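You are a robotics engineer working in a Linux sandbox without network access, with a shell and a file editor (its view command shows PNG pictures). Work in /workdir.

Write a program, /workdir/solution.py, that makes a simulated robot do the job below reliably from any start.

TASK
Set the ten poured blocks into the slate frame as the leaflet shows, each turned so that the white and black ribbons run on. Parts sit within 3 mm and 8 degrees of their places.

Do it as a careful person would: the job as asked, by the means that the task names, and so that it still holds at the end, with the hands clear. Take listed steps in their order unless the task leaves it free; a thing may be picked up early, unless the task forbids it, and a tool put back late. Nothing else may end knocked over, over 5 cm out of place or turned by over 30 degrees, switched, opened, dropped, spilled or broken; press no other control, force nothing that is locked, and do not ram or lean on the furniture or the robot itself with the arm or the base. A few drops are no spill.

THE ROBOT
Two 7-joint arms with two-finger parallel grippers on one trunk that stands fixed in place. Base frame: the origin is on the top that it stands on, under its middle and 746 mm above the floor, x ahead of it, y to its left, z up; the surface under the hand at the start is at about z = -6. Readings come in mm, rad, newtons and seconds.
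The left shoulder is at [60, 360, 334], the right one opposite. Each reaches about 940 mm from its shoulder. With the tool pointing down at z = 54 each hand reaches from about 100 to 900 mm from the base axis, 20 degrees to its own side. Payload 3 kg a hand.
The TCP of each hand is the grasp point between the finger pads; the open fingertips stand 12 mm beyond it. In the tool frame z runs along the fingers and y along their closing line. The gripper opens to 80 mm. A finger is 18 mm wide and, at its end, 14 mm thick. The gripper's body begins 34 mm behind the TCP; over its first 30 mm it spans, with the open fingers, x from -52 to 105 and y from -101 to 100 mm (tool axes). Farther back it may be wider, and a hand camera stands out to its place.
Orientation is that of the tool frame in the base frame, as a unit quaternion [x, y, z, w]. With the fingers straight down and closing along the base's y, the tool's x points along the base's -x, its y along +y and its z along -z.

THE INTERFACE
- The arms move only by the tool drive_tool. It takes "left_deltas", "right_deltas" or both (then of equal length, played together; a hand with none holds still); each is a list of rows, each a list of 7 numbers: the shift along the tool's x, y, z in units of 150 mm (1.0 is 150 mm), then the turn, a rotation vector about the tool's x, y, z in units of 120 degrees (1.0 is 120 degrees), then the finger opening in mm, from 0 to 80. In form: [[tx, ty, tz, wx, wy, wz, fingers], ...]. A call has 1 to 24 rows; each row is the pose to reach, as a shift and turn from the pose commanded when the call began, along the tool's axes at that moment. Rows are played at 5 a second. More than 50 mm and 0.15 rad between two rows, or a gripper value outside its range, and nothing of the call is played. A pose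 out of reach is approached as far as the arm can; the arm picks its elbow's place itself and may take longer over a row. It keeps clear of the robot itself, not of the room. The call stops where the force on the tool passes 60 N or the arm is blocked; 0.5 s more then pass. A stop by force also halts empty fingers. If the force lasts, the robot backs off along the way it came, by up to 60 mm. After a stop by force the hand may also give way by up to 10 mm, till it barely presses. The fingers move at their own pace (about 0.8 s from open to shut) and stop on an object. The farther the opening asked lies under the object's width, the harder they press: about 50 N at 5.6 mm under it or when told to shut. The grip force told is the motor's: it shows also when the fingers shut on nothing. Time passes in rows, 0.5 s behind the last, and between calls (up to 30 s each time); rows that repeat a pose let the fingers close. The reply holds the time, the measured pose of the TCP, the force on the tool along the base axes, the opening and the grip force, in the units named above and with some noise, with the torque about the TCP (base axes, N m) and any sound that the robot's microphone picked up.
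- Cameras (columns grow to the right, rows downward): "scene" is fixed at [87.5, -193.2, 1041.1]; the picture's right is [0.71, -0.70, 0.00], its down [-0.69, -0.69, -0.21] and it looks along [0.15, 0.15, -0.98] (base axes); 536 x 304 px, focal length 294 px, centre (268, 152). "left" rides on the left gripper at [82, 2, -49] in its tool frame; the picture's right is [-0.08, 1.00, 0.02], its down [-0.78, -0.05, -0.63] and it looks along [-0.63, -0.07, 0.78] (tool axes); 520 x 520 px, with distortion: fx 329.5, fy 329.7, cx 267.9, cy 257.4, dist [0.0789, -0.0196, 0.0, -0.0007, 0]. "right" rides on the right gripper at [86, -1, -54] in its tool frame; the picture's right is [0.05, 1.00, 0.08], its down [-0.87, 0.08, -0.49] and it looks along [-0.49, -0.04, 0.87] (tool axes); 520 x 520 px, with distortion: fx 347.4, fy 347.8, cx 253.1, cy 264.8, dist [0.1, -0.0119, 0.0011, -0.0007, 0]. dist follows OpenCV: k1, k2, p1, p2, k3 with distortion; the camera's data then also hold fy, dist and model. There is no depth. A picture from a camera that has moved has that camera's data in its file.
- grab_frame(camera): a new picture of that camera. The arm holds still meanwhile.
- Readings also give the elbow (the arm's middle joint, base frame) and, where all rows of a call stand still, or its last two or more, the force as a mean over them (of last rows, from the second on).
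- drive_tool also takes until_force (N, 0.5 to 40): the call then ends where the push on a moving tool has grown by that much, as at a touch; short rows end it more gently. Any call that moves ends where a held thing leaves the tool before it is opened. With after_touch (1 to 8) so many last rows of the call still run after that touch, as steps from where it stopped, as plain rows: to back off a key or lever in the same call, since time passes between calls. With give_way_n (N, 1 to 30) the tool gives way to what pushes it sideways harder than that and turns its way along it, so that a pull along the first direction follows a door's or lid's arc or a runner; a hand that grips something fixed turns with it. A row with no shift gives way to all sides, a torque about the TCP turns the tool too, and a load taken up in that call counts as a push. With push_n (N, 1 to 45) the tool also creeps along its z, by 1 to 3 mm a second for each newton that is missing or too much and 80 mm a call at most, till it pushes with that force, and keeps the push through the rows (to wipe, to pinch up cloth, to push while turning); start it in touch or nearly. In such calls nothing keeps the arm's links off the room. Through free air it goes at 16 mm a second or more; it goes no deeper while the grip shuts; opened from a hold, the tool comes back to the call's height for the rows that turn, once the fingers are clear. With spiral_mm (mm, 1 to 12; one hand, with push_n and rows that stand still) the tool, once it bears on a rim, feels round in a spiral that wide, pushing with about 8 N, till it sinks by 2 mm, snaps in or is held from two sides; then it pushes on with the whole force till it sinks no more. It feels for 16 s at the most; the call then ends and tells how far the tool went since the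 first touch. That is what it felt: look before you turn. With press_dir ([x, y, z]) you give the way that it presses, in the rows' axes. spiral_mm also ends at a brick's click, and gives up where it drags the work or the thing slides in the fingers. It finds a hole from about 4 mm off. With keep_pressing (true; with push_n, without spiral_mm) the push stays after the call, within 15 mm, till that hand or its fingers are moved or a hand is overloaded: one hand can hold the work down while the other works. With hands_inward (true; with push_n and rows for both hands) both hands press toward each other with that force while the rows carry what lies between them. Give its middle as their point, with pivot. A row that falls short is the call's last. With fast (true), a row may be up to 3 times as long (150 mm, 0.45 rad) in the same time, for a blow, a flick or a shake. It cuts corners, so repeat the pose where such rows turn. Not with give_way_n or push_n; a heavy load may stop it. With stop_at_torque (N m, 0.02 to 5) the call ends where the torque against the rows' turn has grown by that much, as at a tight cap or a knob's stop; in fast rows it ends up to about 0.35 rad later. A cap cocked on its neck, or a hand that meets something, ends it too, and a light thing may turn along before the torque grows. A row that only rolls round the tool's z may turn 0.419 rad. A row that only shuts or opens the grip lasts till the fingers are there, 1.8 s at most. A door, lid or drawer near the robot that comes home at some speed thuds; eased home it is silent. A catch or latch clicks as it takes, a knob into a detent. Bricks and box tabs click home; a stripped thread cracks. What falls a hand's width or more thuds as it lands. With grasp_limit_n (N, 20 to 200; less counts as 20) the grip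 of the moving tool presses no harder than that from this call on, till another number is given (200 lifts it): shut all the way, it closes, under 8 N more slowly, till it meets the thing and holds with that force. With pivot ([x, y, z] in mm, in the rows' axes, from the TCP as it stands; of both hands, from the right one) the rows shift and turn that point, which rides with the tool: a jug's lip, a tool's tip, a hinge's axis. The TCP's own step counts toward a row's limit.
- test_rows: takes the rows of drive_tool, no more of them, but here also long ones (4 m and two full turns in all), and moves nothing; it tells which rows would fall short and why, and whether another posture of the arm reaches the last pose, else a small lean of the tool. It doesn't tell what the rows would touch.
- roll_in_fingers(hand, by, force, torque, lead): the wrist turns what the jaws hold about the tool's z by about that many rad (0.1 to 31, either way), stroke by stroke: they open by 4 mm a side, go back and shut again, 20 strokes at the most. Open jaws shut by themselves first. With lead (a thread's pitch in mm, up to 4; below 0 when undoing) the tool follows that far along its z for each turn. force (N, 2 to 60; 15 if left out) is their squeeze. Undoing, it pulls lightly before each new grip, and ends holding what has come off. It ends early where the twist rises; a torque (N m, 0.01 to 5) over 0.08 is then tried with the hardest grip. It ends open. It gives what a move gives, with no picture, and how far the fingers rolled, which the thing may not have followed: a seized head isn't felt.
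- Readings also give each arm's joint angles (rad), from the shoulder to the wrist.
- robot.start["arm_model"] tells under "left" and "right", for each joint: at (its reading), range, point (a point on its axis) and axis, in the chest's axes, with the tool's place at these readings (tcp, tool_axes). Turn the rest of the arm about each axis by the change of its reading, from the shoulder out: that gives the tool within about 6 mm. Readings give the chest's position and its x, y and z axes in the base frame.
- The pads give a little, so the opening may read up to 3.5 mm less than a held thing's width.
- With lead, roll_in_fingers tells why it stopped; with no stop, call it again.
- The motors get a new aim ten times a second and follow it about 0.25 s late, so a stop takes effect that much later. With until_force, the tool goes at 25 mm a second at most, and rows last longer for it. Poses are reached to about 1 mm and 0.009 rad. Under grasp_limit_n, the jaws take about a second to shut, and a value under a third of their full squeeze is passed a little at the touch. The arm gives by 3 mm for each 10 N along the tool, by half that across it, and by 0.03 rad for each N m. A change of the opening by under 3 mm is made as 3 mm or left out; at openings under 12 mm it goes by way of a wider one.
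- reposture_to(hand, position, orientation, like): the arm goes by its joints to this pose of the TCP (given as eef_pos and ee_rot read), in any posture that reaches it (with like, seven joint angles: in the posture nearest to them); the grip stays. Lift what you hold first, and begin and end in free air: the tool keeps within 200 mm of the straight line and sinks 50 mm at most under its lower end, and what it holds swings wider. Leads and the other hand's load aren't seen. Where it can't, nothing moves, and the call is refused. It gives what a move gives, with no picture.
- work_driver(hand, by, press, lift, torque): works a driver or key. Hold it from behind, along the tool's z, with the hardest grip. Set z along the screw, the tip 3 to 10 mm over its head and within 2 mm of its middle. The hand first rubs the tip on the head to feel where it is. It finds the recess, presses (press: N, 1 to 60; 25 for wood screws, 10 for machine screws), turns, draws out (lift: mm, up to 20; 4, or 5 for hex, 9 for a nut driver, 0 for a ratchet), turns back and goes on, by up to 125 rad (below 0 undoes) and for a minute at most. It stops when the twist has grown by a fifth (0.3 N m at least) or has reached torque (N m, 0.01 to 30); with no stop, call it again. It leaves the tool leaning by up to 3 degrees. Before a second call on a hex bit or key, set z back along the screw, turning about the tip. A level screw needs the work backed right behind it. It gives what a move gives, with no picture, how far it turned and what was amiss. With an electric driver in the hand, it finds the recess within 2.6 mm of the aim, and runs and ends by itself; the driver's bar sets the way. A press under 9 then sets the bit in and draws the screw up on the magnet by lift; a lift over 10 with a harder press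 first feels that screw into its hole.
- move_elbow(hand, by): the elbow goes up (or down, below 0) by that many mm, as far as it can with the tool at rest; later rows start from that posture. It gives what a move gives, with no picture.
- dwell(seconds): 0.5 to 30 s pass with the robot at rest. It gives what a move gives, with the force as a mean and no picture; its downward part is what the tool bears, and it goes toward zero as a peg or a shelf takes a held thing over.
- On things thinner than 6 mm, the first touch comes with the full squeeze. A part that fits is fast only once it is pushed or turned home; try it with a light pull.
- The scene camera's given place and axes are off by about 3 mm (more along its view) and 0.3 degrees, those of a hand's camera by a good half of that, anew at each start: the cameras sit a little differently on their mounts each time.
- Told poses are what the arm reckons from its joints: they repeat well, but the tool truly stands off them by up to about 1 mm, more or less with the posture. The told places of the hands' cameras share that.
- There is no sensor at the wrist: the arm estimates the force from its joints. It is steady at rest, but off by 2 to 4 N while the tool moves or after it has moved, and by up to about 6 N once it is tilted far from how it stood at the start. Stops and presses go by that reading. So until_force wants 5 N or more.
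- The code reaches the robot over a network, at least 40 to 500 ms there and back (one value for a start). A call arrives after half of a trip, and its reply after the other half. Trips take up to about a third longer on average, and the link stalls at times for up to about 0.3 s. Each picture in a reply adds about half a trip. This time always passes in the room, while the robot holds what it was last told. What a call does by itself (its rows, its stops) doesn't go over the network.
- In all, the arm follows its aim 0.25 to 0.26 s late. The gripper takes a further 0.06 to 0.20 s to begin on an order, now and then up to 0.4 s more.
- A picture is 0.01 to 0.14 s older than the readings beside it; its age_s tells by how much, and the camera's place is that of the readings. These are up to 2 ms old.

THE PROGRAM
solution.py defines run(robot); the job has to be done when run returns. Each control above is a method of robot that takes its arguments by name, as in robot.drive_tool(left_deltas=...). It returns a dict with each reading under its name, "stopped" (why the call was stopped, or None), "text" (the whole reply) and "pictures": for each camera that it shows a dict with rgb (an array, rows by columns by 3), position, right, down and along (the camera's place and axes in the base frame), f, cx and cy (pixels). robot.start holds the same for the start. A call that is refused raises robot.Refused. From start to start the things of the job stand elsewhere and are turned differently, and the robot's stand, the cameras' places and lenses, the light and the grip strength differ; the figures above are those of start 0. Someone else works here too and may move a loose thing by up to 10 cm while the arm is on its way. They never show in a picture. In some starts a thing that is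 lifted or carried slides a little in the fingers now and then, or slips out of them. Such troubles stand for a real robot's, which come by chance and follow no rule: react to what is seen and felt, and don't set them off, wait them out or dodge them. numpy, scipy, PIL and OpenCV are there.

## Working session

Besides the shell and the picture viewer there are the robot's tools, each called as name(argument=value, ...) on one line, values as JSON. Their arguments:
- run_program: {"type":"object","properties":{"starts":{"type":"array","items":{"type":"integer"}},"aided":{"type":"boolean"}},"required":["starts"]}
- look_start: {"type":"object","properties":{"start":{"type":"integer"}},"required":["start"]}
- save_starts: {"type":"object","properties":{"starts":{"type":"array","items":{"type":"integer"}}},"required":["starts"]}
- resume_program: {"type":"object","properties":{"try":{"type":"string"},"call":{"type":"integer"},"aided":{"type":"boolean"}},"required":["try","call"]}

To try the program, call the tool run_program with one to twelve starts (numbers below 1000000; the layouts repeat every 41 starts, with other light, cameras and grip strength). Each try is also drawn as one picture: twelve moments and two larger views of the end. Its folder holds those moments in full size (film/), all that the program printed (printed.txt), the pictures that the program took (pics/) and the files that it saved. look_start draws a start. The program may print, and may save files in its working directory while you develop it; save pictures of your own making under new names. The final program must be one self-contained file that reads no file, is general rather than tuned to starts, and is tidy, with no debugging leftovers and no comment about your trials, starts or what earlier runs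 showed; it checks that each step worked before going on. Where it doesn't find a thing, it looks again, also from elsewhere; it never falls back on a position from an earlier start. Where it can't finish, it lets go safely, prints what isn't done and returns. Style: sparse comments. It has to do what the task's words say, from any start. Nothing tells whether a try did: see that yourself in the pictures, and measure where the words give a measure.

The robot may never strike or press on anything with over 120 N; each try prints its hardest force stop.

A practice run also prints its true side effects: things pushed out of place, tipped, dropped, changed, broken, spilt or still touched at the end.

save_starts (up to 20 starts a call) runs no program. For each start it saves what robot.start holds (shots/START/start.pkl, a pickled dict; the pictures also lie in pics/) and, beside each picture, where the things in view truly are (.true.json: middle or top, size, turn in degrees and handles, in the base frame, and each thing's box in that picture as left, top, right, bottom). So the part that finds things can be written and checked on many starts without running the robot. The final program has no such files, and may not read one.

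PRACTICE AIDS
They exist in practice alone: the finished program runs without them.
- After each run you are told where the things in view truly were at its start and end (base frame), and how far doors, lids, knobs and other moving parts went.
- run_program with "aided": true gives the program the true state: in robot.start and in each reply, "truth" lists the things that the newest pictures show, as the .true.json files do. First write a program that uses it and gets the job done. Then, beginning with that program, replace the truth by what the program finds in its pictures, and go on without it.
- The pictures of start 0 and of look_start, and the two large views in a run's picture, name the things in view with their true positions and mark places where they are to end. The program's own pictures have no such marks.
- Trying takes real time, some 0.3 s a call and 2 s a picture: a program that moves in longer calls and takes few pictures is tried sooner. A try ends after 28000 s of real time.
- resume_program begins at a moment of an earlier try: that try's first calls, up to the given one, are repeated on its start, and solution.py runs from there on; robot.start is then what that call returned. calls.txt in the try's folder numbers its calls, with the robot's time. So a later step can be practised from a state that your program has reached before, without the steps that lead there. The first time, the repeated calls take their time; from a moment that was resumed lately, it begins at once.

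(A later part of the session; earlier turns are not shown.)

```bash
cd /workdir; sed -n 300,600p src/c2_eyes.py
```

```text
            shift = turn(frame[3]) @ [column * PITCH, row * PITCH + flipped * POCKETS[:2, 1].sum(), 0] * frame[4]
            fits.append(self.fit_frame(views, frame + np.r_[shift, flipped * np.pi, 0], spread, 0, 4))
        return self.fit_frame(views, max(fits, key=lambda fit: fit[1])[0], spread, 500, 6)

    def calibrate(self, views):
        """Fits the frame's place and size together with both cameras' mounts."""
        frame, sights = self.known_frame(), []
        for view in views:
            edges = self.frame_edges(view, frame)
            if len(edges) < 70:
                continue
            near, _ = self.fit_frame([view], frame, np.array([3, 3, 4, 0.015, 0]), 3000, 14)
            laid = self.lay(edges, near)
            mount, support = fit_edges([view], lambda mount: [view.project(laid, mount)], view.mount, 2 * MOUNT_SPREAD)
            if support > 0.7:
                points = edges[::len(edges) // 20, 0]
                sights.append((view, points, view.project(self.lay(points, near), mount)))
        if len(sights) < 5:
            return False
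        guess = np.r_[frame, np.zeros(12 + 6 * len(sights))]
        spread = np.r_[10, 10, 10, 0.1, 3, MOUNT_SPREAD, MOUNT_SPREAD, np.tile(POSE_SPREAD, len(sights))]

        def misses(change):
            values = guess + change * spread
            mounts = dict(zip(HANDS, values[5:17].reshape(2, 6)))
            return np.concatenate([change] + [(view.project(self.lay(points, values), mounts[view.hand] + slack) - pixels).ravel() / 0.15
                                              for (view, points, pixels), slack in zip(sights, values[17:].reshape(-1, 6))])

        values = guess + least_squares(misses, np.zeros(len(guess)), loss="soft_l1", f_scale=2).x * spread
        self.adopt_frame(values[:5])
        for mount, value in zip(self.mounts.values(), values[5:17].reshape(2, 6)):
            mount[:] = value
        return True

    # ---- the blocks

    def sightings(self, view, ks, region, level):
        """(likeness, number, place) wherever the faces of these blocks may show in a region; best first."""
        scene, found = self.scene, []
        step, underside = scene.unit / FACE_STEPS, scene.table + level * scene.unit
        columns, rows = np.int32((region[1] - region[0]) / step)
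        offsets = np.int32(np.round(DISC * FACE_STEPS))
        disc = np.zeros((FACE_STEPS, FACE_STEPS), np.uint8)
        disc[tuple((offsets + FACE_STEPS // 2).T)] = 1
        for height in {HEIGHTS[k] for k in ks}:
            origin = np.append(region[0], underside + height * scene.unit)
            image, valid = view.flatten(origin, np.array([step, 0, 0]), np.array([0, step, 0]), columns, rows)
            detail = cv2.blur(np.abs(image - cv2.blur(image, (7, 7))).mean(-1), (9, 9)) / cv2.blur(image.mean(-1) + 10, (9, 9))
            y, x = np.nonzero(cv2.erode(np.uint8(valid), disc, borderValue=0) & (detail > 0.03))
            spots = origin + np.column_stack([x, y, 0 * x]) * step
            sight = view.eye - spots
            usable = (sight[:, 2] > 0.35 * np.linalg.norm(sight, axis=1)) & ~self.behind_leaflet(view, spots)
            x, y, spots = x[usable], y[usable], spots[usable]
            if not len(x):
                continue
            patterns, tints = describe(image[y[:, None] + offsets[:, 1], x[:, None] + offsets[:, 0]])
            for k in (k for k in ks if HEIGHTS[k] == height):
                likeness, tint = patterns @ self.patterns[k].T, self.tints[k, 0]
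                best = likeness.max(1) * np.clip(0.7 + tints @ tint / (tint @ tint), 0, 1)
                yaws = FACE_YAWS[likeness.argmax(1)]
                for _ in range(2):
                    i = best.argmax()
                    found.append((best[i], k, np.r_[spots[i, :2], underside, yaws[i], 0, 0]))
                    best[np.linalg.norm(spots - spots[i], axis=1) < scene.unit] = -1
        return sorted((sighting for sighting in found if sighting[0] > POSSIBLE), key=lambda sighting: -sighting[0])

    def shown_edges(self, view, k, centre, axes, without):
        """The visible pieces of a block's edges, in its own axes."""
        slab, slab_half, slab_yaw = self.scene.frame_box()
        edges = block_edges(HEIGHTS[k], (view.eye - centre) @ axes / self.scene.unit) * self.scene.unit
        laid = edges @ axes.T + centre
        covered = self.hidden(view, laid, [k, *without]) | behind_box(laid, view.eye, slab, slab_half + [0, 0, 0.5], turn(slab_yaw))
        return edges[~covered.any(1)]

    def fit_block(self, views, k, centre, axes, ways, spread, tries, reach, without=()):
        """Fits block k, shifting it along and turning it about the ways. Returns its middle, axes and support."""
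        for tries, reach in ((tries, reach), (0, 4)):
            shown = [self.shown_edges(view, k, centre, axes, without) for view in views]
            if sum(map(len, shown)) < 10:
                return centre, axes, 0.0

            def moved(change):
                return centre + ways @ change[:3], Rotation.from_rotvec(ways @ change[3:]).as_matrix() @ axes

            def outline(change):
                middle, turned = moved(change)
                return [view.project(edges @ turned.T + middle) for view, edges in zip(views, shown)]

            change, support = fit_edges(views, outline, np.zeros(6), np.array(spread), tries, reach)
            centre, axes = moved(change)
        return centre, axes, support

    def settle(self, view, k, place):
        """A resting block's place by its edges, and their support."""
        scene = self.scene
        centre = scene.block_box(k, place)[0]
        rivals = [j for j, held in scene.blocks.items() if is_near(place, held, 0.8 * scene.unit)]
        reach = int(np.clip(2200 / np.linalg.norm(view.eye - centre), 5, 18))
        centre, axes, support = self.fit_block([view], k, centre, block_axes(place), np.eye(3),
                                               (2, 2, 0.8, 0.003, 0.003, 0.07), 1500, reach, rivals)
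        return scene.place_of(k, centre, axes), support

    def all_sightings(self, views, on_frame_too):
        scene, sightings = self.scene, []
        round_frame = scene.frame[:2] + np.array([[-4.2], [4.2]]) * scene.unit
        searches = [(TABLE_CORNERS, 0)] + [(round_frame, level) for level in LEVELS if on_frame_too]
        for view, search in product(views, searches):
            sightings += [(*sighting, view) for sighting in self.sightings(view, range(10), *search)]
        return sorted(sightings, key=lambda sighting: -sighting[0])

    def can_rest(self, place):
        centre, half, yaw = self.scene.frame_box()
        off_frame = box_distance(np.append(place[:2], centre[2]), centre, half + [0, 0, 1e3], yaw) / self.scene.unit
        return off_frame < 0.45 if place[2] > self.scene.table else off_frame > 0.3

    def best_level(self, view, k, alike, expected):
        """Settles each (likeness, place) that one face gave at different levels; returns the best place and its support."""
        fits = [(0, None, 0.0)]
        for likeness, spot in alike:
            if self.can_rest(spot):
                place, support = self.settle(view, k, spot)
                fits.append((support + 2 * likeness + 0.1 * (abs(place[2] - expected) < 3), place, support))
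        return max(fits, key=lambda fit: fit[0])[1:]

    def find_blocks(self, views, on_frame_too=False):
        """Notes where the loose blocks lie. Returns the places of all blocks that show, and where missing ones may be."""
        scene, sightings = self.scene, self.all_sightings(views, on_frame_too)
        seen, doubtful, close = {}, [], 0.8 * scene.unit
        fallen = {k for k, place in scene.blocks.items() if not scene.lies_plainly(k) and not scene.is_in_seat(k, place)}
        claimed = []
        for likeness, k, place, view in sightings:
            if k in seen or k in fallen or any(is_near(place, taken, close) for taken in claimed):
                continue
            holders = [j for j, held in scene.blocks.items() if is_near(place, held, close)]
            expected = k in holders and is_near(place, scene.blocks[k], close, 0.3)
            to_beat = max([LIKELY] + [self.certainty[j] for j in [k, *holders] if j in scene.blocks])
            if expected or likeness > min(SURE, to_beat) and k not in scene.lost:
                alike = [(rating, spot) for rating, j, spot, source in sightings if j == k and source is view
                         and rating > likeness - 0.1 and is_near(place, spot, 1.2 * scene.unit, 0.3)]
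                fitted, support = self.best_level(view, k, alike, scene.blocks[k][2] if expected else np.inf)
                if support > 0.4:
                    seen[k] = fitted
                    self.certainty[k] = max(likeness, expected * self.certainty[k])
                    claimed += [spot for _, spot in alike]
                    continue
            if k not in scene.blocks and likeness > (SURE if holders else DOUBTFUL):
                doubtful.append(place)
        for j in scene.blocks.keys() - seen.keys() - scene.seated:
            if scene.lies_plainly(j) and any(is_near(place, scene.blocks[j], close) for place in seen.values()):
                scene.forget(j)
        scene.blocks.update({k: seen[k] for k in seen.keys() - scene.seated})
        return seen, [place for place in doubtful if not any(is_near(place, taken, close) for taken in claimed)]

    def locate_block(self, view, k):
        """Measures a block from close by, by its edges alone where its face is turned away or under a glare."""
        scene = self.scene
        in_seat = scene.is_in_seat(k, scene.blocks[k])
        if in_seat or scene.lies_plainly(k):
            seen, _ = self.find_blocks([view], in_seat)
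            if k in seen or k not in scene.blocks:
                return k in seen
        place, support = self.settle(view, k, scene.blocks[k])
        if support > 0.45:
            scene.blocks[k] = place
        return support > 0.45

    def locate_load(self, view, load):
        """Measures how the block sits in the fingers, where it may have slid."""
        guess = [view.unmasked()], load.k, view.tcp + view.tool @ load.centre, view.tool @ load.axes, view.tool
        best = self.fit_block(*guess, (0.8, 0.8, 0.8, 0.008, 0.012, 0.01), 1500, 10)
        slid = self.fit_block(*guess, (3.5, 0.8, 3.5, 0.008, 0.09, 0.01), 12000, 40)
        centre, axes, support = slid if slid[2] > best[2] + 0.08 else best
        if support > 0.38:
            load.centre, load.axes = (centre - view.tcp) @ view.tool, view.tool.T @ axes
            self.scene.blocks[load.k] = self.scene.place_of(load.k, centre, axes)
        return support > 0.38

    # ---- blocks that have fallen

    def face_match(self, views, k, centres, axes):
        """How much the views speak for block k's face on blocks with these middles and axes, at each quarter turn."""
        disc = np.column_stack([DISC, np.full(len(DISC), HEIGHTS[k] / 2)]) * self.scene.unit
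        points = centres[:, None] + disc @ np.swapaxes(axes, 1, 2)
        total, weights = 0, 0
        for view in views:
            pixels = view.project(points)
            weight = np.clip(4 * facing(view, centres, axes)[:, :1] - 0.6, 0, 1) * view.shows(pixels).all(1, keepdims=True)
            likeness = describe(remap(view.soft, pixels))[0] @ self.patterns[k, ::len(FACE_YAWS) // 4].T
            total, weights = total + weight * (likeness - 0.4), weights + weight
        return total / np.maximum(weights, 1) ** 0.5

    def colour_cues(self, view):
        """How much each pixel speaks for bare wood, and for a face's colours, beyond what is known to be there."""
        scene = self.scene
        red, green, blue = cv2.split(np.log(view.soft + 4))
        chroma = np.dstack([red - blue, green - (red + blue) / 2])
        slab, slab_half, slab_yaw = scene.frame_box()
        ground = TABLE_GRID + [0, 0, scene.table]
        ground = ground[~self.hidden(view, ground) & ~behind_box(ground, view.eye, slab, slab_half + 2, turn(slab_yaw))]
        chroma -= np.median(remap(chroma, view.project(ground)) if len(ground) > 9 else chroma.reshape(-1, 2), 0)
        plain = np.float32((np.abs(chroma) < [0.13, 0.06]).all(-1))[..., None]
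        chroma -= cv2.blur(chroma * plain, (121, 121)) / (cv2.blur(plain, (121, 121))[..., None] + 0.05)
        warmth, hue = chroma[..., 0], chroma[..., 1] - 0.12 * chroma[..., 0]
        vivid = (np.abs(hue) > 0.16) | (np.abs(warmth - 0.2) > 0.72)
        wood = np.where(vivid, -0.5, np.clip((warmth - 0.12) / 0.07, -0.5, 1))
        colours = np.clip(3 * cv2.blur(np.float32(vivid), (7, 7)) - 0.5, -0.5, 1)
        known = np.zeros_like(view.free)
        solids = [(self.lay(np.column_stack([BRASS_AT + corners(BRASS + 0.05), np.full(4, RIM)]), self.known_frame()), 1)]
        for k in sorted(scene.blocks, key=lambda k: -np.linalg.norm(scene.block_box(k)[0] - view.eye)):
            centre, half, yaw = scene.block_box(k)
            solids.append((centre + (CUBE * (half + 2)) @ turn(yaw).T, 1))
            if self.face_match([view], k, centre[None], turn(yaw)[None]).max() < 0.3:  # something may lie on it
                solids.append((centre + (CUBE[1::2] * half) @ turn(yaw).T, 2))
        for points, kind in solids:
            cv2.fillConvexPoly(known, cv2.convexHull(np.int32(view.project(points))), kind)
        return np.float32(wood * (known != 1) * view.free), np.float32(colours * (known == 0) * view.free)

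    def lumps(self, views):
        """Spots where as much wood shows as a block has and none is known, likeliest first."""
        step, low = 4.0, np.append(TABLE_CORNERS[0], self.scene.table + 25)
        columns, rows = np.int32((TABLE_CORNERS[1] - TABLE_CORNERS[0]) / step)
        spots = low + np.dstack([*np.meshgrid(np.arange(columns), np.arange(rows)), np.zeros((rows, columns))]) * step
        total, count = np.zeros((2, rows, columns), np.float32)
        for view in views:
            sight = view.eye - spots
            pixels = view.project(spots)
            usable = view.shows(pixels) & (sight[..., 2] > 0.45 * np.linalg.norm(sight, axis=-1)) & ~self.behind_leaflet(view, spots)
            total += usable * np.maximum(remap(self.colour_cues(view)[0], pixels), 0)
            count += usable
        wood = total / np.maximum(count, 1)
        rating, found = cv2.blur(wood, (9, 9)) - 2 * cv2.blur(wood, (41, 41)), []
        while rating.max() > 0.2 and len(found) < 3:
            found.append(spots.reshape(-1, 3)[rating.argmax()])
            rating[np.linalg.norm(spots - found[-1], axis=-1) < 60] = 0
        return found

    def cover(self, views, cues, k, centres, axes):
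        """How well blocks at these middles and with these axes account for the cues, as a share of a face."""
        half, total = self.scene.half_size(k), 0
        points = centres[:, None, None] + (SKIN * half) @ np.swapaxes(axes, 1, 2)[:, None]
        for view, (wood, colours) in zip(views, cues):
            pixels = view.project(points)
            shown = np.column_stack([remap(colours, pixels[:, 0]).mean(-1), remap(wood, pixels[:, 1:]).mean(-1)])
            total += (facing(view, centres, axes) * shown) @ (half[2] / (np.abs(SIDES) @ half))
        return total / len(views)

    def guesses_by_face(self, views, k, spot, random):
        """Middles, axes and free ways of block k where its face shows near a spot: at each level, and aslant."""
        scene, guesses = self.scene, []
        for level in (0, *LEVELS):
            found = [sighting for view in views for sighting in self.sightings(view, [k], spot[:2] + [[-90], [90]], level)]
            if found:
                place = max(found, key=lambda sighting: sighting[0])[2]
                guesses.append((scene.block_box(k, place)[0], block_axes(place), ON_A_LEVEL))
        if guesses:
            centres, axes, _ = map(np.array, zip(*guesses))
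            aslant = evolve(lambda *poses: self.face_match(views, k, *poses)[:, 0], centres, Rotation.from_matrix(axes), ANY_WAY, random)
            guesses.append((*aslant, ANY_WAY))
        return guesses

    def guesses_by_wood(self, views, cues, k, spot, random):
        """Middles, axes and free ways of block k that account for the wood near a spot: on a side, face down and aslant."""
        scene, count = self.scene, 3000
        for roll in (np.pi / 2, np.pi, None, None, None):
            if roll:
                turns = Rotation.from_euler("yz", np.column_stack([np.full(count, roll), random.uniform(0, 2 * np.pi, count)]))
                heights, free = np.full(count, scene.block_box(k, np.append(np.zeros(5), roll))[1][2]), ON_A_LEVEL
            else:
                turns, heights, free = Rotation.from_quat(random.normal(size=(count, 4))), random.uniform(15, 70, count), ANY_WAY
            centres = np.column_stack([spot[:2] + random.normal(0, 18, (count, 2)), scene.table + heights])
            yield *evolve(lambda *poses: self.cover(views, cues, k, *poses), centres, turns, free, random), free

    def find_stray(self, views, spot):
        """Looks for a missing block near a spot, lying any way up, and notes it if it is found."""
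        scene, random, fits = self.scene, np.random.default_rng(0), []
        cues = [self.colour_cues(view) for view in views]
        for k in set(range(10)) - scene.blocks.keys():
            face = block_axes(scene.lost.get(k, np.zeros(6)))[:, 2]
            for *guess, free in (*self.guesses_by_face(views, k, spot, random), *self.guesses_by_wood(views, cues, k, spot, random)):
                spread = np.repeat([2, 0.07], 3) * np.maximum(free, 0.1)
                centre, axes, support = self.fit_block(views, k, *guess, np.eye(3), spread, 5000, 12)
                for way_up in (axes, axes * [1, -1, -1]):
                    cover = self.cover(views, cues, k, centre[None], way_up[None])[0]
                    match = self.face_match(views, k, centre[None], way_up[None])[0]
                    place = scene.place_of(k, centre, way_up @ turn(match.argmax() * np.pi / 2))
                    if support > 0.42 and cover + match.max() > 0.15 and place[2] > scene.table - 5:
                        rating = support + 0.5 * cover + 0.5 * match.max() + 0.04 * (free is ON_A_LEVEL) + 0.04 * face @ way_up[:, 2]
                        fits.append((rating, k, place))
        if fits:
            _, k, scene.blocks[k] = max(fits, key=lambda fit: fit[0])
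            scene.lost.pop(k, None)
            self.certainty[k] = 0
        return bool(fits)
```

```bash
cd /workdir; sed -n 1,330p src/d_job.py
```

```text
# ---------------------------------------------------------------- the job

PARKED = [-0.48, 0, 2.02, 0, 2.04, 0.07]  # all joints but the first
FIRST_LOOKS = (((330, 260, 500, -0.25, 0.3), (300, -110, 500, 0.25, 0.3)),
               ((330, 360, 500, 0.45, 0.3), (330, -200, 500, -0.3, 0.3)),
               ((400, 260, 480, -0.8, 0.1), (400, -150, 480, 0.7, 0.1)))
SEATING_LEANS = (0, 0.15, -0.15, 0.3, -0.3)
LEANS = np.linspace(-0.45, 0.95, 8)
STEEP_LEANS = (0.3, 0.55)  # with these a camera looks about straight down
LONGEST_SLIDE = 42.0
MOST_SETBACKS, MOST_SWEEPS = 20, 4
SEARCH_TARGETS = ((150, -170), (150, 170), (300, 0), (600, 400), (400, -300), (300, 520), (550, 0), (220, -480))


class Setback(Exception):
    """A step did not work out; the scene has to be looked at again."""


class Transfer:
    """A plan to fetch a block and carry it to a place."""

    def __init__(self, cost, hand, grip, opening, slanted, fetch, carry, source, place):
        self.cost, self.hand, self.grip, self.opening, self.slanted = cost, hand, grip, opening, slanted
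        self.fetch, self.carry, self.source, self.place = fetch, carry, source, place


class Mover:
    """Drives the arms. One arm works at a time while the other is parked."""

    def __init__(self, robot, scene):
        self.robot, self.state, self.scene = robot, robot.start, scene
        self.arms = {hand: Arm(hand, robot.start) for hand in HANDS}
        self.planner = Planner(scene, self.arms)
        self.opening = dict.fromkeys(HANDS, 80.0)

    def joints(self, hand):
        return np.array(self.state[hand + "_joint angles"])

    def rotation(self, hand):
        return Rotation.from_quat(self.state[hand + "_ee_rot"])

    def pose(self, hand):
        return pose_of(self.state[hand + "_eef_pos"], self.rotation(hand).as_matrix())

    def grips_block(self, hand):
        return abs(self.state[hand + "_opening"] + 1 - self.scene.unit) < 3.5 and self.state[hand + "_finger_force"] > 5

    def rows(self, hand, poses):
        back = self.rotation(hand).inv()
        shifts = back.apply(poses[:, :3] - self.pose(hand)[:3]) / 150
        turns = (back * Rotation.from_matrix(tool_axes(poses))).as_rotvec()
        for i in range(1, len(turns)):
            if np.linalg.norm(turns[i] - turns[i - 1]) > np.pi:  # past a half turn, go on the same way round
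                turns[i] *= 1 - 2 * np.pi / np.linalg.norm(turns[i])
        turns /= np.radians(120)
        return {hand + "_deltas": np.column_stack([shifts, turns, np.full(len(poses), self.opening[hand])]).tolist()}

    def between(self, hand, waypoints, pace):
        """Poses from here through the waypoints, pace times a full row apart."""
        last, poses = self.pose(hand), []
        last[3] = waypoints[0][3] - wrap(waypoints[0][3] - last[3])
        for pose in waypoints:
            count = max(1, int(np.ceil(row_count(last, pose) / pace)))
            poses.extend(np.linspace(last, pose, count + 1)[1:])
            last = pose
        return np.array(poses)

    def is_at(self, hand, pose, tolerance=4):
        miss = self.pose(hand) - pose
        return np.linalg.norm(miss[:3]) < tolerance and abs(wrap(miss[3:])).max() < tolerance / 160

    def drive(self, hand, waypoints, pace=1.0, **options):
        """Returns whether the last waypoint was reached without a stop."""
        poses = self.between(hand, waypoints, pace)
        for chunk in np.array_split(poses, np.ceil(len(poses) / 22)):
            self.state = self.robot.drive_tool(**self.rows(hand, chunk), **options)
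            if not self.state["stopped"] and not self.is_at(hand, chunk[-1]):
                self.state = self.robot.dwell(seconds=0.5)
                if not self.is_at(hand, chunk[-1]) and self.is_at(hand, chunk[-1], 20):
                    self.state = self.robot.drive_tool(**self.rows(hand, self.between(hand, chunk[-1:], 0.1)), **options)
            if self.state["stopped"] or not self.is_at(hand, chunk[-1]):
                return False
        return True

    def move(self, hand, waypoints, pace=1.0):
        if not self.drive(hand, waypoints, pace):
            raise Setback(f"the {hand} hand fell short: {self.state['stopped'] or 'out of reach'}")

    def set_fingers(self, hand, opening):
        self.opening[hand] = float(opening)
        self.state = self.robot.drive_tool(**{hand + "_deltas": [[0.0] * 6 + [self.opening[hand]]] * 2})

    def allowed(self, hand, waypoints):
        poses = self.between(hand, waypoints, 8)
        return len(poses) <= 24 and "short" not in self.robot.test_rows(**self.rows(hand, poses))["text"]

    def find_route(self, hand, goals, loaded=False):
        """The best route to any of the goals (hover, last) that the robot agrees to, and that goal's index."""
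        trips = [(self.joints(hand), self.pose(hand), *goal) for goal in goals]
        for detours in (3, 40 // len(goals) + 8):
            found = self.planner.routes(hand, trips, self.joints(other(hand)), loaded, detours)
            ranked = sorted(((route, i) for i, routes in enumerate(found) for route in routes[:6]), key=lambda r: r[0].cost)
            for route, i in ranked[:10]:
                if self.allowed(hand, route.waypoints):
                    return route, i
        return None, None

    def go(self, hand, goals):
        """Goes to the handiest of the poses; returns whether any could be reached."""
        route, _ = self.find_route(hand, [(goal, goal) for goal in goals])
        if route:
            self.move(hand, route.waypoints[:-1])
        return route is not None

    def swing(self, hand, goal):
        """Goes to a posture by the joints, if that way is clear; returns whether it got there."""
        start = self.joints(hand)
        if not self.planner.swing_is_clear(hand, start, goal, self.joints(other(hand))):
            return False
        steps = np.linspace(start, goal, int(np.abs(goal - start).max() / 1.6) + 2)[1:]
        for joints, position, axes in zip(steps, *self.arms[hand].forward(steps)[:2]):
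            try:
                self.state = self.robot.reposture_to(hand=hand, position=position.tolist(), like=joints.tolist(),
                                                     orientation=Rotation.from_matrix(axes).as_quat().tolist())
            except self.robot.Refused:
                return False
            if self.state["stopped"]:
                raise Setback(f"the {hand} arm was stopped: {self.state['stopped']}")
        return True

    def park(self, hand):
        arm = self.arms[hand]
        postures = [np.r_[outward * np.sign(arm.base[1]), PARKED] for outward in (0.35, 0, -0.4, -0.8, -1.1)]
        postures = [joints for joints in postures if self.planner.is_roomy(hand, joints)]
        if any(np.abs(self.joints(hand) - joints).max() < 0.25 for joints in postures[:1]):
            return
        for joints in postures:
            if self.swing(hand, joints):
                return
            position = arm.forward(joints[None])[0][0]
            if self.go(hand, [np.r_[position, joints[0], 0.45]]):
                self.swing(hand, joints)
                return
        raise Setback(f"the {hand} arm finds no way to park")


class Job:
    def __init__(self, robot):
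        self.scene = Scene()
        self.mover = Mover(robot, self.scene)
        self.planner = self.mover.planner
        self.eyes = Eyes(robot, self.scene)
        self.load = None
        self.vain_sweeps = 0
        self.slid = 0.0            # how far the frame has been drawn
        self.on_table = []         # points known to lie on the table's top
        self.attempt = None        # block, hand and side of the grip in work
        self.failures = Counter()  # by attempt

    # ---- looking

    def look(self, hand):
        return self.eyes.take(hand, self.mover.state)

    def look_at(self, hand, target, distance, yaws, leans):
        """A list with one picture of the target, or with none if the hand can't get there."""
        poses = np.array([[0, 0, 0, yaw, lean] for yaw in yaws for lean in leans], float)
        poses[:, :3] = target - tool_axes(poses) @ self.eyes.focus(hand, distance)
        self.mover.park(other(hand))
        self.mover.opening[hand] = 80.0
        return [self.look(hand)] if self.mover.go(hand, poses) else []

    def hands_by_reach(self, point):
        return sorted(HANDS, key=lambda hand: abs(np.linalg.norm(point[:2] - self.mover.arms[hand].base) - 480))

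    def bearing(self, hand, point):
        x, y = point[:2] - self.mover.arms[hand].base
        return np.arctan2(y, x)

    def look_down(self, point, distance, side=0.0, leans=STEEP_LEANS):
        target = np.append(point[:2], self.scene.table + 20)
        for spins, hand in product(((0, -0.4, 0.4), (-1.2, 1.2, -2.2, 2.2)), self.hands_by_reach(target)):
            views = self.look_at(hand, target, distance, self.bearing(hand, target) + side + np.array(spins), leans)
            if views:
                return views
        return []

    def overview(self):
        for hand in HANDS:
            self.mover.park(hand)
        return [self.look(hand) for hand in HANDS]

    def find_leaflet(self):
        mover, views = self.mover, []
        for hand in HANDS:
            mover.move(hand, [raised(mover.pose(hand), max(0, 430 - mover.pose(hand)[2]))])
        for left, right in FIRST_LOOKS:
            stations = {"left": np.array(left), "right": np.array(right)}
            for hand in sorted(HANDS, key=lambda hand: abs(mover.pose(hand)[1] - stations[hand][1])):
                mover.go(hand, [stations[hand]])
            views += [self.look(hand) for hand in HANDS]
            if self.eyes.find_leaflet(views):
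                return views
        raise Setback("the leaflet was not found")

    def read_leaflet(self):
        scene = self.scene
        panel, yaw = on_leaflet(np.zeros((1, 2)), scene.leaflet, scene.table)[0], scene.leaflet[2] + np.pi / 2
        for (distance, side), hand in product(((230, 0), (280, 0.3), (280, -0.3)), self.hands_by_reach(panel)):
            for view in self.look_at(hand, panel, distance, yaw + side + np.array([0, -0.15, 0.15]), (-0.3, -0.1)):
                if self.eyes.read_leaflet(view):
                    return
        scene.leaflet = None
        raise Setback("the leaflet could not be read")

    def find_frame(self, views):
        targets = iter(SEARCH_TARGETS)
        while not self.eyes.find_frame(views):
            target = next(targets, None)
            if target is None:
                raise Setback("the frame was not found")
            views += self.look_down(np.array(target), 480)

    def calibrate(self, views):
        """Looks at the frame from several sides, for its size and place and for the cameras' true mounts."""
        centre = self.scene.frame_box()[0]
        for hand in HANDS:
            for yaws, leans in (((-1.5, -1.2), (0.3, 0.1)), ((0, -0.3, 0.3), (0.6, 0.75)), ((1.5, 1.2), (0.3, 0.1)),
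                                ((0.3, 0, 0.6), (-0.15, 0))):
                views += self.look_at(hand, centre, 260, self.bearing(hand, centre) + np.array(yaws), leans)
        if not self.eyes.calibrate(views):
            raise Setback("the frame could not be measured")

    def hints_in(self, views):
        """Notes the blocks that show, and tells where doubtful faces or bare wood may be missing ones."""
        faces = self.eyes.find_blocks(views)[1]
        return faces + self.eyes.lumps(views) if views and len(self.scene.blocks) < 10 else []

    def search_at(self, spot):
        """Looks for a missing block at a spot, from up to three sides. Returns new hints."""
        known, views = len(self.scene.blocks), []
        for side, leans in ((0, STEEP_LEANS), (1.4, (0, 0.2)), (-1.4, (0, 0.2))):
            views += self.look_down(spot, 250, side, leans)
            hints = self.hints_in(views)
            near = [hint for hint in hints if is_near(hint, spot, 60)]
            if len(self.scene.blocks) > known or len(views) > 1 and not near:
                return hints
            spot = near[0] if near else spot
        if views:
            self.eyes.find_stray(views, spot)
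        return hints

    def find_blocks(self, views=()):
        """Looks closer at hints, those near lost blocks first, then all over the table, for as long as one is missing."""
        scene, visited, sweep = self.scene, [], list(SEARCH_TARGETS)
        hints = self.hints_in(views)
        while len(scene.blocks) < 10 and sweep and self.vain_sweeps < MOST_SWEEPS:
            former = [place for k, place in scene.lost.items() if k not in scene.blocks]
            likely = [hint for hint in hints if any(is_near(hint, place, 150) for place in former)]
            spots = [spot for spot in likely + former + hints if not any(is_near(spot, seen, 40) for seen in visited)]
            if spots and len(visited) < 4 + (len(SEARCH_TARGETS) - len(sweep)) // 2:
                visited.append(spots[0])
                hints += self.search_at(spots[0])
            else:
                hints = self.hints_in(self.look_down(np.array(sweep.pop(0)), 430)) + hints
        self.vain_sweeps += len(scene.blocks) < 10

    def get_bearings(self):
        scene = self.scene
        views = self.find_leaflet() if scene.leaflet is None else []
        views += self.overview()
        self.find_frame(views)
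        self.calibrate(views)
        self.read_leaflet()
        self.find_blocks(views)
        x, y, yaw, width = scene.leaflet
        self.on_table = [[0, 0], scene.frame[:2], *(place[:2] for place in scene.blocks.values()),
                         *([x, y] + side * width * turn(yaw)[:2, 0] for side in (-0.5, 0.5))]

    # ---- planning

    def openings(self, k, grip, place):
        """The widest finger opening and the kind of approach that leave room round a block."""
        pose = raised(grip.pose(self.scene, k, place), 1)
        for spare in (24, 14, 9) if abs(place[4]) > 0.15 else (14, 9, 5):
            opening = self.scene.unit + spare
            if self.planner.hand_gap(pose, opening, k) < 1.5:
                continue
            for slanted in ((False, True) if abs(grip.lean) > 0.25 else (False,)):
                way = np.linspace(pose, grip.hover(self.scene, k, place, slanted), 5)[1:]
                if all(self.planner.hand_gap(step, opening, k) > 1.5 for step in way):
                    return opening, slanted
        return None

    def can_let_go(self, k, grip, place):
        pose = raised(grip.pose(self.scene, k, place), 2 if place[2] > self.scene.table else -3)
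        return self.planner.hand_gap(pose, self.scene.unit + 6, k) > 0

    def transfers(self, k, source, grips, places, detours):
        """Ways to take block k from the source to one of the places, cheapest first."""
        scene, mover, options = self.scene, self.mover, []
        usable = [(grip, *room) for grip in grips if (room := self.openings(k, grip, source))]
        for hand in HANDS:
            start, idle = (mover.joints(hand), mover.pose(hand)), mover.joints(other(hand))
            trips = [(*start, grip.hover(scene, k, source, slanted), grip.pose(scene, k, source)) for grip, _, slanted in usable]
            picks = [(routes[0], *use) for routes, use in zip(self.planner.routes(hand, trips, idle, False, detours), usable) if routes]
            picks = sorted(picks, key=lambda pick: pick[0].cost)[:max(2, 16 // len(places))]
            pairs = [(pick, place) for pick in picks for place in places if self.can_let_go(k, pick[1], place)]
            trips = [(fetch.joints, fetch.waypoints[2], grip.hover(scene, k, place, False), grip.pose(scene, k, place))
                     for (fetch, grip, _, _), place in pairs]
            for routes, ((fetch, grip, opening, slanted), place) in zip(self.planner.routes(hand, trips, idle, True, detours), pairs):
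                if routes:
                    cost = fetch.cost + routes[0].cost + 60 * abs(grip.lean) + abs(grip.shift) + 2 * (scene.unit + 14 - opening)
                    cost += 30 * self.failures[k, hand, grip.side]
                    options.append(Transfer(cost, hand, grip, opening, slanted, fetch, routes[0], source, place))
        return sorted(options, key=lambda option: option.cost)

    def seating_grips(self, k, leans=SEATING_LEANS):
        scene, seat = self.scene, self.scene.seat(k)
        if self.planner.way_out(seat, 0).any() or any(is_near(seat, place, scene.unit) for j, place in scene.blocks.items() if j != k):
            return []
        grips = [Grip(side, lean, 0, False) for side in range(4) for lean in leans]
        return [grip for grip in grips if self.can_let_go(k, grip, seat)]

    def direct(self, k, source):
        options = []
        for leans, detours in (((0,), 3), (SEATING_LEANS, 10)):
            options += self.transfers(k, source, self.seating_grips(k, leans), [self.scene.seat(k)], detours)
```

```bash
cd /workdir; sed -n 330,670p src/d_job.py; cat dev/spy.py
```

```text
            options += self.transfers(k, source, self.seating_grips(k, leans), [self.scene.seat(k)], detours)
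            if any(option.cost < 80 for option in options):
                break
        return sorted(options, key=lambda option: option.cost)

    def free_spots(self, k):
        """Clear places amid the things on the table, best first."""
        scene = self.scene
        hull = cv2.convexHull(np.float32(self.on_table))
        grid = np.array([[x, y, scene.table + 5] for x in range(100, 800, 20) for y in range(-500, 640, 20)
                         if cv2.pointPolygonTest(hull, (x, y), True) > 15])
        room = np.min([box_distance(grid, *box) for box in scene.boxes(k)] + [scene.leaflet_distance(grid) - 50], 0)
        reach = np.array([np.linalg.norm(grid[:, :2] - arm.base, axis=1) for arm in self.mover.arms.values()])
        awkward = (np.maximum(310 - reach, 0) + np.maximum(reach - 720, 0)).sum(0) + np.maximum(230 - grid[:, 0], 0)
        way = sum(np.linalg.norm(grid[:, :2] - end[:2], axis=1) for end in (scene.blocks[k], scene.seat(k)))
        cost = awkward + 0.1 * way + 3 * np.maximum(80 - room, 0)
        spots = []
        for i in np.argsort(cost):
            if room[i] > 0.75 * scene.unit + 15 and all(np.linalg.norm(grid[i, :2] - spot) > 100 for spot in spots):
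                spots.append(grid[i, :2])
        return spots[:6]

    def places_at(self, spot, roll):
        return [np.r_[spot, self.scene.table, self.scene.frame[2] + i * np.pi / 2, 0, roll] for i in range(4)]

    def relays(self, k):
        """Ways to set block k down on a free spot, from which it can then go to its pocket."""
        scene, source = self.scene, self.scene.blocks[k]
        grips = [Grip(side, lean, shift, deep) for side in range(4) for deep in {True, source[2] < scene.table + 5}
                 for lean in (0, 0.25, -0.2, 0.5, -0.35, 0.7, -0.45, 0.85) for shift in (0, -7, 7, -14, 14)]
        for spot in self.free_spots(k):
            for option in self.transfers(k, source, grips, self.places_at(spot, 0), 8)[:6]:
                if self.direct(k, option.place):
                    yield option

    def rightings(self, k):
        """Ways to take a tumbled block to a free spot, rolled toward lying face up if it can be."""
        scene, source = self.scene, self.scene.blocks[k]
        _, half, deep = scene.half_size(k)
        points = [np.array([-x * half, 0, z * (deep - 3)]) for x in (0, 0.4, 0.86) for z in (-1, -0.5, 0, 0.5, 1)]
        for rolling, spot, angles in product((True, False), self.free_spots(k)[:3], readings(block_axes(source))):
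            place, roll = np.r_[source[:3], angles], angles[2]
            end = max(0 if roll < 1.85 else np.pi / 2, roll - (LEANS[-1] - LEANS[0])) if rolling else roll
            grips = [Tipping(side, lean, point, roll) for side, lean, point in product((0, 2), LEANS, points)
                     if LEANS[0] - 0.01 < lean + (1 - side) * (end - roll) < LEANS[-1] + 0.01]
            grips = [grip for grip in grips if block_axes(place) @ grip.point @ tool_axes(grip.pose(scene, k, place))[:, 2] < 3]
            yield from self.transfers(k, place, grips, self.places_at(spot, end), 8)[:2]

    def ways_aside(self, k):
        return self.rightings(k) if is_tumbled(self.scene.blocks[k]) else self.relays(k)

    def in_the_way(self, k):
        """The neighbours without which block k could be taken."""
        blocks = self.scene.blocks
        for j in [j for j in blocks if j != k and is_near(blocks[j], blocks[k], 1.6 * self.scene.unit)]:
            place = blocks.pop(j)
            frees = next(self.ways_aside(k), None)
            blocks[j] = place
            if frees:
                yield j

    def agreed(self, options):
        """The first option whose whole way the robot agrees to."""
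        for option, _ in zip(options, range(12)):
            if self.mover.allowed(option.hand, [*option.fetch.waypoints, option.fetch.waypoints[2], *option.carry.waypoints]):
                return option
        return None

    # ---- handling

    def pick(self, k, option):
        """Returns False, with empty hands, if the block lies so differently that it needs a new plan."""
        scene, mover, hand, grip = self.scene, self.mover, option.hand, option.grip
        scene.blocks[k] = option.source
        mover.opening[hand] = option.opening
        mover.move(hand, option.fetch.waypoints[:-1])
        if not self.eyes.locate_block(self.look(hand), k):
            self.failures[self.attempt] += 1
            scene.forget(k)
            return False
        source = scene.blocks[k]
        pose, hover = grip.pose(scene, k, source), grip.hover(scene, k, source, option.slanted)
        if not is_near(source, option.source, 10, 0.15) or self.planner.hand_gap(raised(pose, 1), option.opening, k) < 0.7:
            return False
        mover.move(hand, [hover, pose + (hover - pose) * 18 / (hover[2] - pose[2])], 0.6)
        if mover.drive(hand, [pose], 0.09, until_force=9):
            mover.set_fingers(hand, 0)
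        if not mover.grips_block(hand):
            mover.set_fingers(hand, min(80, max(option.opening, mover.state[hand + "_opening"] + 4)))
            mover.drive(hand, [hover], 0.5)
            raise Setback(f"block {k} was not caught")
        self.load = Load(scene, hand, k, grip, mover.pose(hand))
        scene.seated.discard(k)
        out = self.planner.way_out(source, 4)
        mover.move(hand, [raised(pose, 3), raised(pose, 5) + out, hover + out], 0.5)
        return True

    def carry(self, place):
        scene, mover, load = self.scene, self.mover, self.load
        goal = load.grip.hover(scene, load.k, place, False), load.grip.pose(scene, load.k, place)
        route, _ = mover.find_route(load.hand, [goal], loaded=True)
        if route is None:
            raise Setback(f"there is no way to carry block {load.k}")
        mover.move(load.hand, route.waypoints[:-1])

    def look_at_load(self):
        view = self.look(self.load.hand)
        if not self.mover.grips_block(self.load.hand) or not self.eyes.locate_load(view, self.load):
            raise Setback(f"block {self.load.k} is not in the fingers as it should be")
        return view

    def let_go(self, place):
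        mover, load, self.load = self.mover, self.load, None
        self.scene.blocks[load.k] = place
        mover.set_fingers(load.hand, self.scene.unit + 7)
        mover.move(load.hand, [raised(mover.pose(load.hand), 55)], 0.6)

    def lower(self, place):
        """Lowers the load till it rests, and lets it go."""
        mover, hand = self.mover, self.load.hand
        pose = self.load.pose(self.scene, place)
        mover.move(hand, [np.r_[pose[:2], mover.pose(hand)[2], pose[3:]]], 0.6)
        mover.drive(hand, [raised(pose, -1)], 0.09, until_force=6)
        self.let_go(place)

    def set_down(self, place):
        """Puts the load on the table. Unless it is sure to lie as planned, it then counts as lost."""
        load = self.load
        self.carry(place)
        located = self.eyes.locate_load(self.look(load.hand), load)
        if not self.mover.grips_block(load.hand):
            raise Setback(f"the {NAMES[load.k]} block has left the fingers")
        self.lower(place)
        if not located or is_tumbled(load.source):
            self.scene.forget(load.k)

    def aim(self):
        """The tool's pose that seats the load, from the load and the frame as they show side by side."""
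        mover, load = self.mover, self.load
        views = [self.look_at_load()]
        if not (self.eyes.shows_frame_well(views[0]) and self.eyes.track_frame(views)):
            low = mover.pose(load.hand)
            mover.drive(load.hand, [raised(low, 60)], 0.6)
            views.append(self.look_at_load())
            if not self.eyes.track_frame(views):
                raise Setback("the frame is not where it was")
            mover.move(load.hand, [low], 0.6)
        return load.pose(self.scene, self.scene.seat(load.k))

    def press_home(self, hand, seated):
        """Pushes on gently for as long as the block sinks; returns how far it stays above its seat."""
        scene, mover = self.scene, self.mover
        beside = RIM if HEIGHTS[self.load.k] == LOW else FLOOR + LOW
        goal = raised(seated, max(-1.5, scene.table + beside * scene.unit + TIP_GAP + tip_depth(seated[4]) - seated[2]))
        if goal[2] - seated[2] > (RIM - FLOOR) * scene.unit / 2:
            raise Setback(f"block {self.load.k} is held too deep to go in")
        for _ in range(3):
            before = mover.pose(hand)[2]
            mover.drive(hand, [goal], 0.045, until_force=6)
            if mover.pose(hand)[2] - max(goal[2], seated[2]) < 1.5 or before - mover.pose(hand)[2] < 0.7:
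                break
        return mover.pose(hand)[2] - seated[2]

    def slide_frame(self, hand):
        """Draws the frame out by the held block where an arm's foot bars some of its pockets."""
        scene, mover, planner = self.scene, self.mover, self.planner
        shift = max((planner.way_out(scene.seat(k), 24) for k in range(10)), key=np.linalg.norm)
        length = min(np.linalg.norm(shift), LONGEST_SLIDE - self.slid)
        if length < 6:
            return
        start = mover.pose(hand)
        shift *= length / np.linalg.norm(shift)
        slab = Eyes.lay(FOOT_EDGES[:, 0], self.eyes.known_frame()) + shift[:3]
        if scene.leaflet_distance(slab).min() > ROOM_GAP and mover.allowed(hand, [start + shift]) \
                and planner.room_gap(place_balls(HAND_BALLS, start + shift), HAND_BALLS[:, 3]) > ROOM_GAP:
            mover.drive(hand, [start + shift], 0.09, until_force=25)
            moved = (mover.pose(hand) - start)[:2]
            self.slid += np.linalg.norm(moved)
            scene.move_frame(scene.frame + np.append(moved, 0))

    def insert(self, place):
        scene, mover, hand, k = self.scene, self.mover, self.load.hand, self.load.k
        self.carry(place)
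        depth, height = (RIM - FLOOR) * scene.unit, mover.pose(hand)[2]
        for nudge in ((0, 0), (0.9, 0), (-0.9, 0), (0, 0.9), (0, -0.9)):
            seated = self.aim()
            seated[:2] += turn(seated[3])[:2, :2] @ nudge
            over = np.r_[seated[:2], height, seated[3:]]
            mover.move(hand, [over, raised(seated, depth + 7)], 0.5)
            for gap in (4.5, 3):
                mover.move(hand, [raised(seated, depth + gap)], 0.5)
            if self.press_home(hand, seated) < depth / 2 and mover.grips_block(hand):
                self.slide_frame(hand)
                self.let_go(scene.seat(k))
                self.confirm(k, hand)
                return
            mover.move(hand, [over], 0.5)
        raise Setback(f"block {k} does not go in")

    def confirm(self, k, hand=None):
        """Counts a block as seated once it is seen so, from where that hand is or from a side."""
        scene, eyes = self.scene, self.eyes
        for side in (None, 0.0, 1.4) if hand else (0.0, 1.4):
            for view in [self.look(hand)] if side is None else self.look_down(scene.seat(k), 190, side):
                scene.blocks[k] = scene.seat(k)
                if eyes.locate_block(view, k):
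                    eyes.track_frame([view])
                    if scene.is_in_seat(k, scene.blocks[k]):
                        scene.seated.add(k)
                        scene.blocks[k] = scene.seat(k)
                        return
        scene.forget(k)
        raise Setback(f"block {k} does not sit right")

    def transfer(self, k, options, put):
        """Tries the first option that the robot agrees to; returns whether there was one."""
        option = self.agreed(options)
        if option:
            self.attempt = k, option.hand, option.grip.side
            if self.pick(k, option):
                put(option.place)
            self.attempt = None
        return option is not None

    def advance(self, waiting):
        """Does one transfer for one of the waiting blocks."""
        scene = self.scene
        self.find_blocks()
        for hand in HANDS:
            self.mover.park(hand)
        known = sorted((k for k in waiting if k in scene.blocks), key=scene.lies_plainly)
        for k in known:
            if scene.is_in_seat(k, scene.blocks[k]):
                return self.confirm(k)
            if not self.seating_grips(k):
                continue
            if not is_tumbled(scene.blocks[k]) and self.transfer(k, self.direct(k, scene.blocks[k]), self.insert):
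                return
            if any(self.transfer(j, self.ways_aside(j), self.set_down) for j in chain([k], self.in_the_way(k))):
                return
        for k in known:
            scene.forget(k)
        raise Setback("no block that is due can be found and reached")

    def inspect(self):
        """Looks over the finished picture; blocks that no view shows in their pockets count as loose again."""
        scene, unseen = self.scene, set(range(10))
        for side in (0.0, 1.4, -1.4):
            views = self.look_down(scene.frame, 270, side)
            if views and not self.eyes.track_frame(views):
                self.find_frame(views + self.overview())
            seen, _ = self.eyes.find_blocks(views, True)
            unseen -= {k for k, place in seen.items() if scene.is_in_seat(k, place)}
            if not unseen:
                break
        for k in unseen:
            scene.forget(k)
        for hand in HANDS:
            self.mover.park(hand)

    def put_back(self):
        """Sets the load down on a free spot, else where it came from, else on whatever is below."""
        scene, mover, load = self.scene, self.mover, self.load
        here = mover.pose(load.hand)
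        mover.drive(load.hand, [raised(here, max(0, scene.table + 80 - here[2]))], 0.5)
        places = [place for spot in self.free_spots(load.k)[:2] for place in self.places_at(spot, load.source[5])]
        for place in [*places, load.source] if load.source[2] < scene.table + 5 else places:
            with suppress(Setback):
                return self.set_down(place)
            if not self.load or not mover.grips_block(load.hand):
                return
        here = mover.pose(load.hand)
        tops = [centre[2] + half[2] for centre, half, yaw in scene.boxes(load.k)
                if box_distance(np.append(here[:2], centre[2]), centre, half, yaw) < scene.unit]
        self.lower(np.r_[here[:2], max(tops, default=scene.table), here[3] - load.grip.side * np.pi / 2, 0, load.source[5]])
        scene.forget(load.k)

    def free_hands(self):
        """Puts back what is held and lifts the hands."""
        scene, mover, load = self.scene, self.mover, self.load
        if load:
            mover.set_fingers(load.hand, 0)
            if mover.grips_block(load.hand):
                self.put_back()
            if self.load:
                self.load = None
                scene.forget(load.k)
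                scene.lost[load.k] = np.r_[mover.pose(load.hand)[:4], 0, 0]
        for hand in HANDS:
            if mover.pose(hand)[2] < scene.table + 70:
                mover.drive(hand, [raised(mover.pose(hand), 55)], 0.6)

    def recover(self):
        self.failures[self.attempt] += 1
        self.free_hands()
        if self.on_table:
            views = self.overview()
            if not self.eyes.track_frame(views):
                self.find_frame(views)
            self.find_blocks(views)

    def waiting(self):
        """The blocks of the leaflet's first unfinished step."""
        return next((left for step in STEPS if (left := [k for k in step if k not in self.scene.seated])), [])

    def work(self):
        if not self.on_table:
            self.get_bearings()
        for _ in range(30):
            if self.waiting():
                self.advance(self.waiting())
            if not self.waiting():
                self.inspect()
            if not self.waiting():
                return
        raise Setback("the work does not get on")

    def run(self):
        troubles = Setback, self.mover.robot.Refused
        for setbacks in range(MOST_SETBACKS):
            try:
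                if setbacks:
                    self.recover()
                self.work()
                print("All ten blocks sit in the frame as the leaflet shows.")
                return
            except troubles as trouble:
                print("Setback:", trouble)
        with suppress(*troubles):
            self.free_hands()
            for hand in HANDS:
                self.mover.park(hand)
        print("Not done: these blocks are not set:", ", ".join(NAMES[k] for k in range(10) if k not in self.scene.seated))


def run(robot):
    Job(robot).run()


# ---- dev only
import pickle, sys, time, traceback
np.set_printoptions(suppress=True, precision=2, linewidth=220)
LOG = []
SPY = dict(n=0, truth={}, job=None, support=[], last=None)
def log(*a):
    with open('log.txt', 'a') as f: print('%6.1f' % SPY['job'].mover.state['t'], *a, file=f)
def brief(x):
    if isinstance(x, (float, np.floating)): return '%.2f' % x
    if isinstance(x, View): return 'v%d' % x.n
    if isinstance(x, Transfer): return f'T({x.cost:.0f} {x.hand} {list(vars(x.grip).values())} {x.opening:.0f} {x.slanted})'
    if isinstance(x, Load): return f'L({x.k} {x.centre} {Rotation.from_matrix(x.axes @ turn(-x.grip.side*np.pi/2).T @ tool_axes(np.array([0,0,0,0,x.grip.lean]))).as_rotvec()*57.3})'
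    if isinstance(x, (list, tuple)): return '[' + ' '.join(map(brief, x)) + ']'
    if isinstance(x, dict): return '{' + ' '.join(f'{k}:{brief(v)}' for k, v in x.items()) + '}'
    return str(x)
def spy(cls, name, extra=None, args=True, result=True):
    f = getattr(cls, name)
    def g(self, *a, **kw):
        n = len(SPY['support'])
        try: r = f(self, *a, **kw)
        except Setback as e:
            if not hasattr(e, 'told'): e.told = 1; log('!!', name, e, '|', SPY['job'].mover.state.get('text', '')[:700].replace('\n', ' ; '))
            raise
        log(name, brief(a) if args else '', '->', brief(r) if result else '', 'S' + brief(SPY['support'][n:][-8:]) if cls is Eyes else '', extra(self, *a) if extra else '')
        return r
    setattr(cls, name, g)
_fit = fit_edges
def fit_edges(*a, **kw):
    r = _fit(*a, **kw); SPY['support'].append(float(r[1])); return r
def _take(self, hand, state):
    r = self.robot.grab_frame(camera=hand); p = r['pictures'][hand]
    v = View(p, hand, state, self.mounts[hand]); v.n = SPY['n']; SPY['n'] += 1
    SPY['truth'].update({t['name']: t for t in r.get('truth', [])})
    J = SPY['job']
    pickle.dump(dict(hand=hand, picture=p, state={k: x for k, x in state.items() if k not in ('pictures', 'text', 'truth')}, truth=dict(SPY['truth']),
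                     by=[sys._getframe(i).f_code.co_name for i in (2, 3)], k=J.attempt and J.attempt[0], scene={k: copy(x) for k, x in vars(self.scene).items()},
                     mounts={h: m.copy() for h, m in self.mounts.items()}, certainty=self.certainty.copy(),
                     load=J.load and {**vars(J.load), 'grip': vars(J.load.grip)}), open('v%03d.pkl' % v.n, 'wb'))
    return v
Eyes.take = _take
def berr(k):
    t, S = SPY['truth'].get(NAMES[k] + ' block'), SPY['job'].scene
    if not t or k not in S.blocks: return ''
    return 'err%s tilt%s' % (np.r_[S.block_box(k)[0] - t['centre'], 57.3 * wrap(S.blocks[k][3] - np.radians(t['yaw']))], t['tilt'])
def ferr(*a):
    t, S = SPY['truth'].get('slate frame'), SPY['job'].scene
    if S.frame is None: return ''
    return '%s' % np.r_[S.frame[:2], S.frame[2] * 57.3, S.table, S.unit] + ('' if not t else ' err%s' % np.r_[S.frame[:2] - t['centre'][:2], 57.3 * wrap(S.frame[2] - np.radians(t['yaw']))])
spy(Eyes, 'find_leaflet', lambda e, *a: e.scene.leaflet); spy(Eyes, 'read_leaflet'); spy(Eyes, 'find_frame', ferr); spy(Eyes, 'track_frame', ferr)
spy(Eyes, 'calibrate', lambda e, *a: ferr() + str([m * [1, 1, 1, 1e3, 1e3, 1e3] for m in e.mounts.values()]))
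spy(Eyes, 'find_blocks', lambda e, *a: str(e.certainty) + ' missing ' + str([k for k in range(10) if k not in e.scene.blocks]), result=False)
spy(Eyes, 'locate_block', lambda e, v, k: str(e.scene.blocks.get(k)) + berr(k)); spy(Eyes, 'locate_load', lambda e, v, l: berr(l.k))
spy(Eyes, 'lumps'); spy(Eyes, 'find_stray', lambda e, *a: ' '.join(f'{k}:{p} {berr(k)}' for k, p in e.scene.blocks.items() if not e.certainty[k])); spy(Job, 'set_down'); spy(Job, 'search_at'); spy(Job, 'put_back')
spy(Job, 'agreed', args=False); spy(Job, 'pick'); spy(Job, 'confirm'); spy(Job, 'inspect', lambda j: j.scene.seated); spy(Job, 'free_hands'); spy(Job, 'lower'); spy(Job, 'work'); spy(Job, 'recover')
spy(Job, 'press_home', lambda j, h, s: str(j.mover.pose(h) - s) + str(j.mover.state[h + '_contact_force']))
_is_at = Mover.is_at
def is_at(self, hand, pose, tolerance=4):
    r = _is_at(self, hand, pose, tolerance)
    if not r and tolerance == 4 and sys._getframe(1).f_lineno != SPY['last']:
        m = self.pose(hand) - pose; m[3:] = wrap(m[3:]) * 57.3
        log('miss', hand, sys._getframe(2).f_code.co_name, sys._getframe(3).f_code.co_name, pose, m, self.joints(hand), self.state[hand + '_contact_force'])
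    return r
Mover.is_at = is_at
_drive = Mover.drive
def drive(self, hand, *a, **kw):
    r = _drive(self, hand, *a, **kw)
    f = np.linalg.norm(self.state[hand + '_contact_force'])
    if f > 10 or (self.state['stopped'] and sys._getframe(1).f_code.co_name not in ('press_home', 'lower')):
        log('force', hand, sys._getframe(1).f_code.co_name, sys._getframe(2).f_code.co_name, self.state['stopped'], self.pose(hand), self.state[hand + '_contact_force'], self.joints(hand))
    return r
Mover.drive = drive
class Tap:
    def __init__(self, robot): self._r, self._n = robot, 0
    def __getattr__(self, name):
        f = getattr(self._r, name)
        if name in ('start', 'Refused') or not callable(f): return f
        def g(**kw):
            self._n += 1
            r = f(**kw)
            if name not in ('grab_frame', 'test_rows'):
                chain = '<'.join(sys._getframe(i).f_code.co_name for i in range(1, 6) if sys._getframe(i).f_code.co_name not in ('g',))
                with open('all.txt', 'a') as o: print(self._n, name, chain, r['text'].replace('\n', ' ; '), file=o)
                if r['stopped'] and 'until_force' not in kw or 'sound' in r['text'] or 'heard' in r['text']:
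                    log('STOP', self._n, name, chain, r['stopped'], [l for l in r['text'].split('\n') if 'sound' in l or 'heard' in l])
            return r
        return g
def run(robot):
    SPY['job'] = J = Job(Tap(robot)); t0 = time.process_time()
    try: J.run()
    finally: print('t %.0f cpu %.0f pics %d' % (J.mover.state['t'], time.process_time() - t0, SPY['n']))
```

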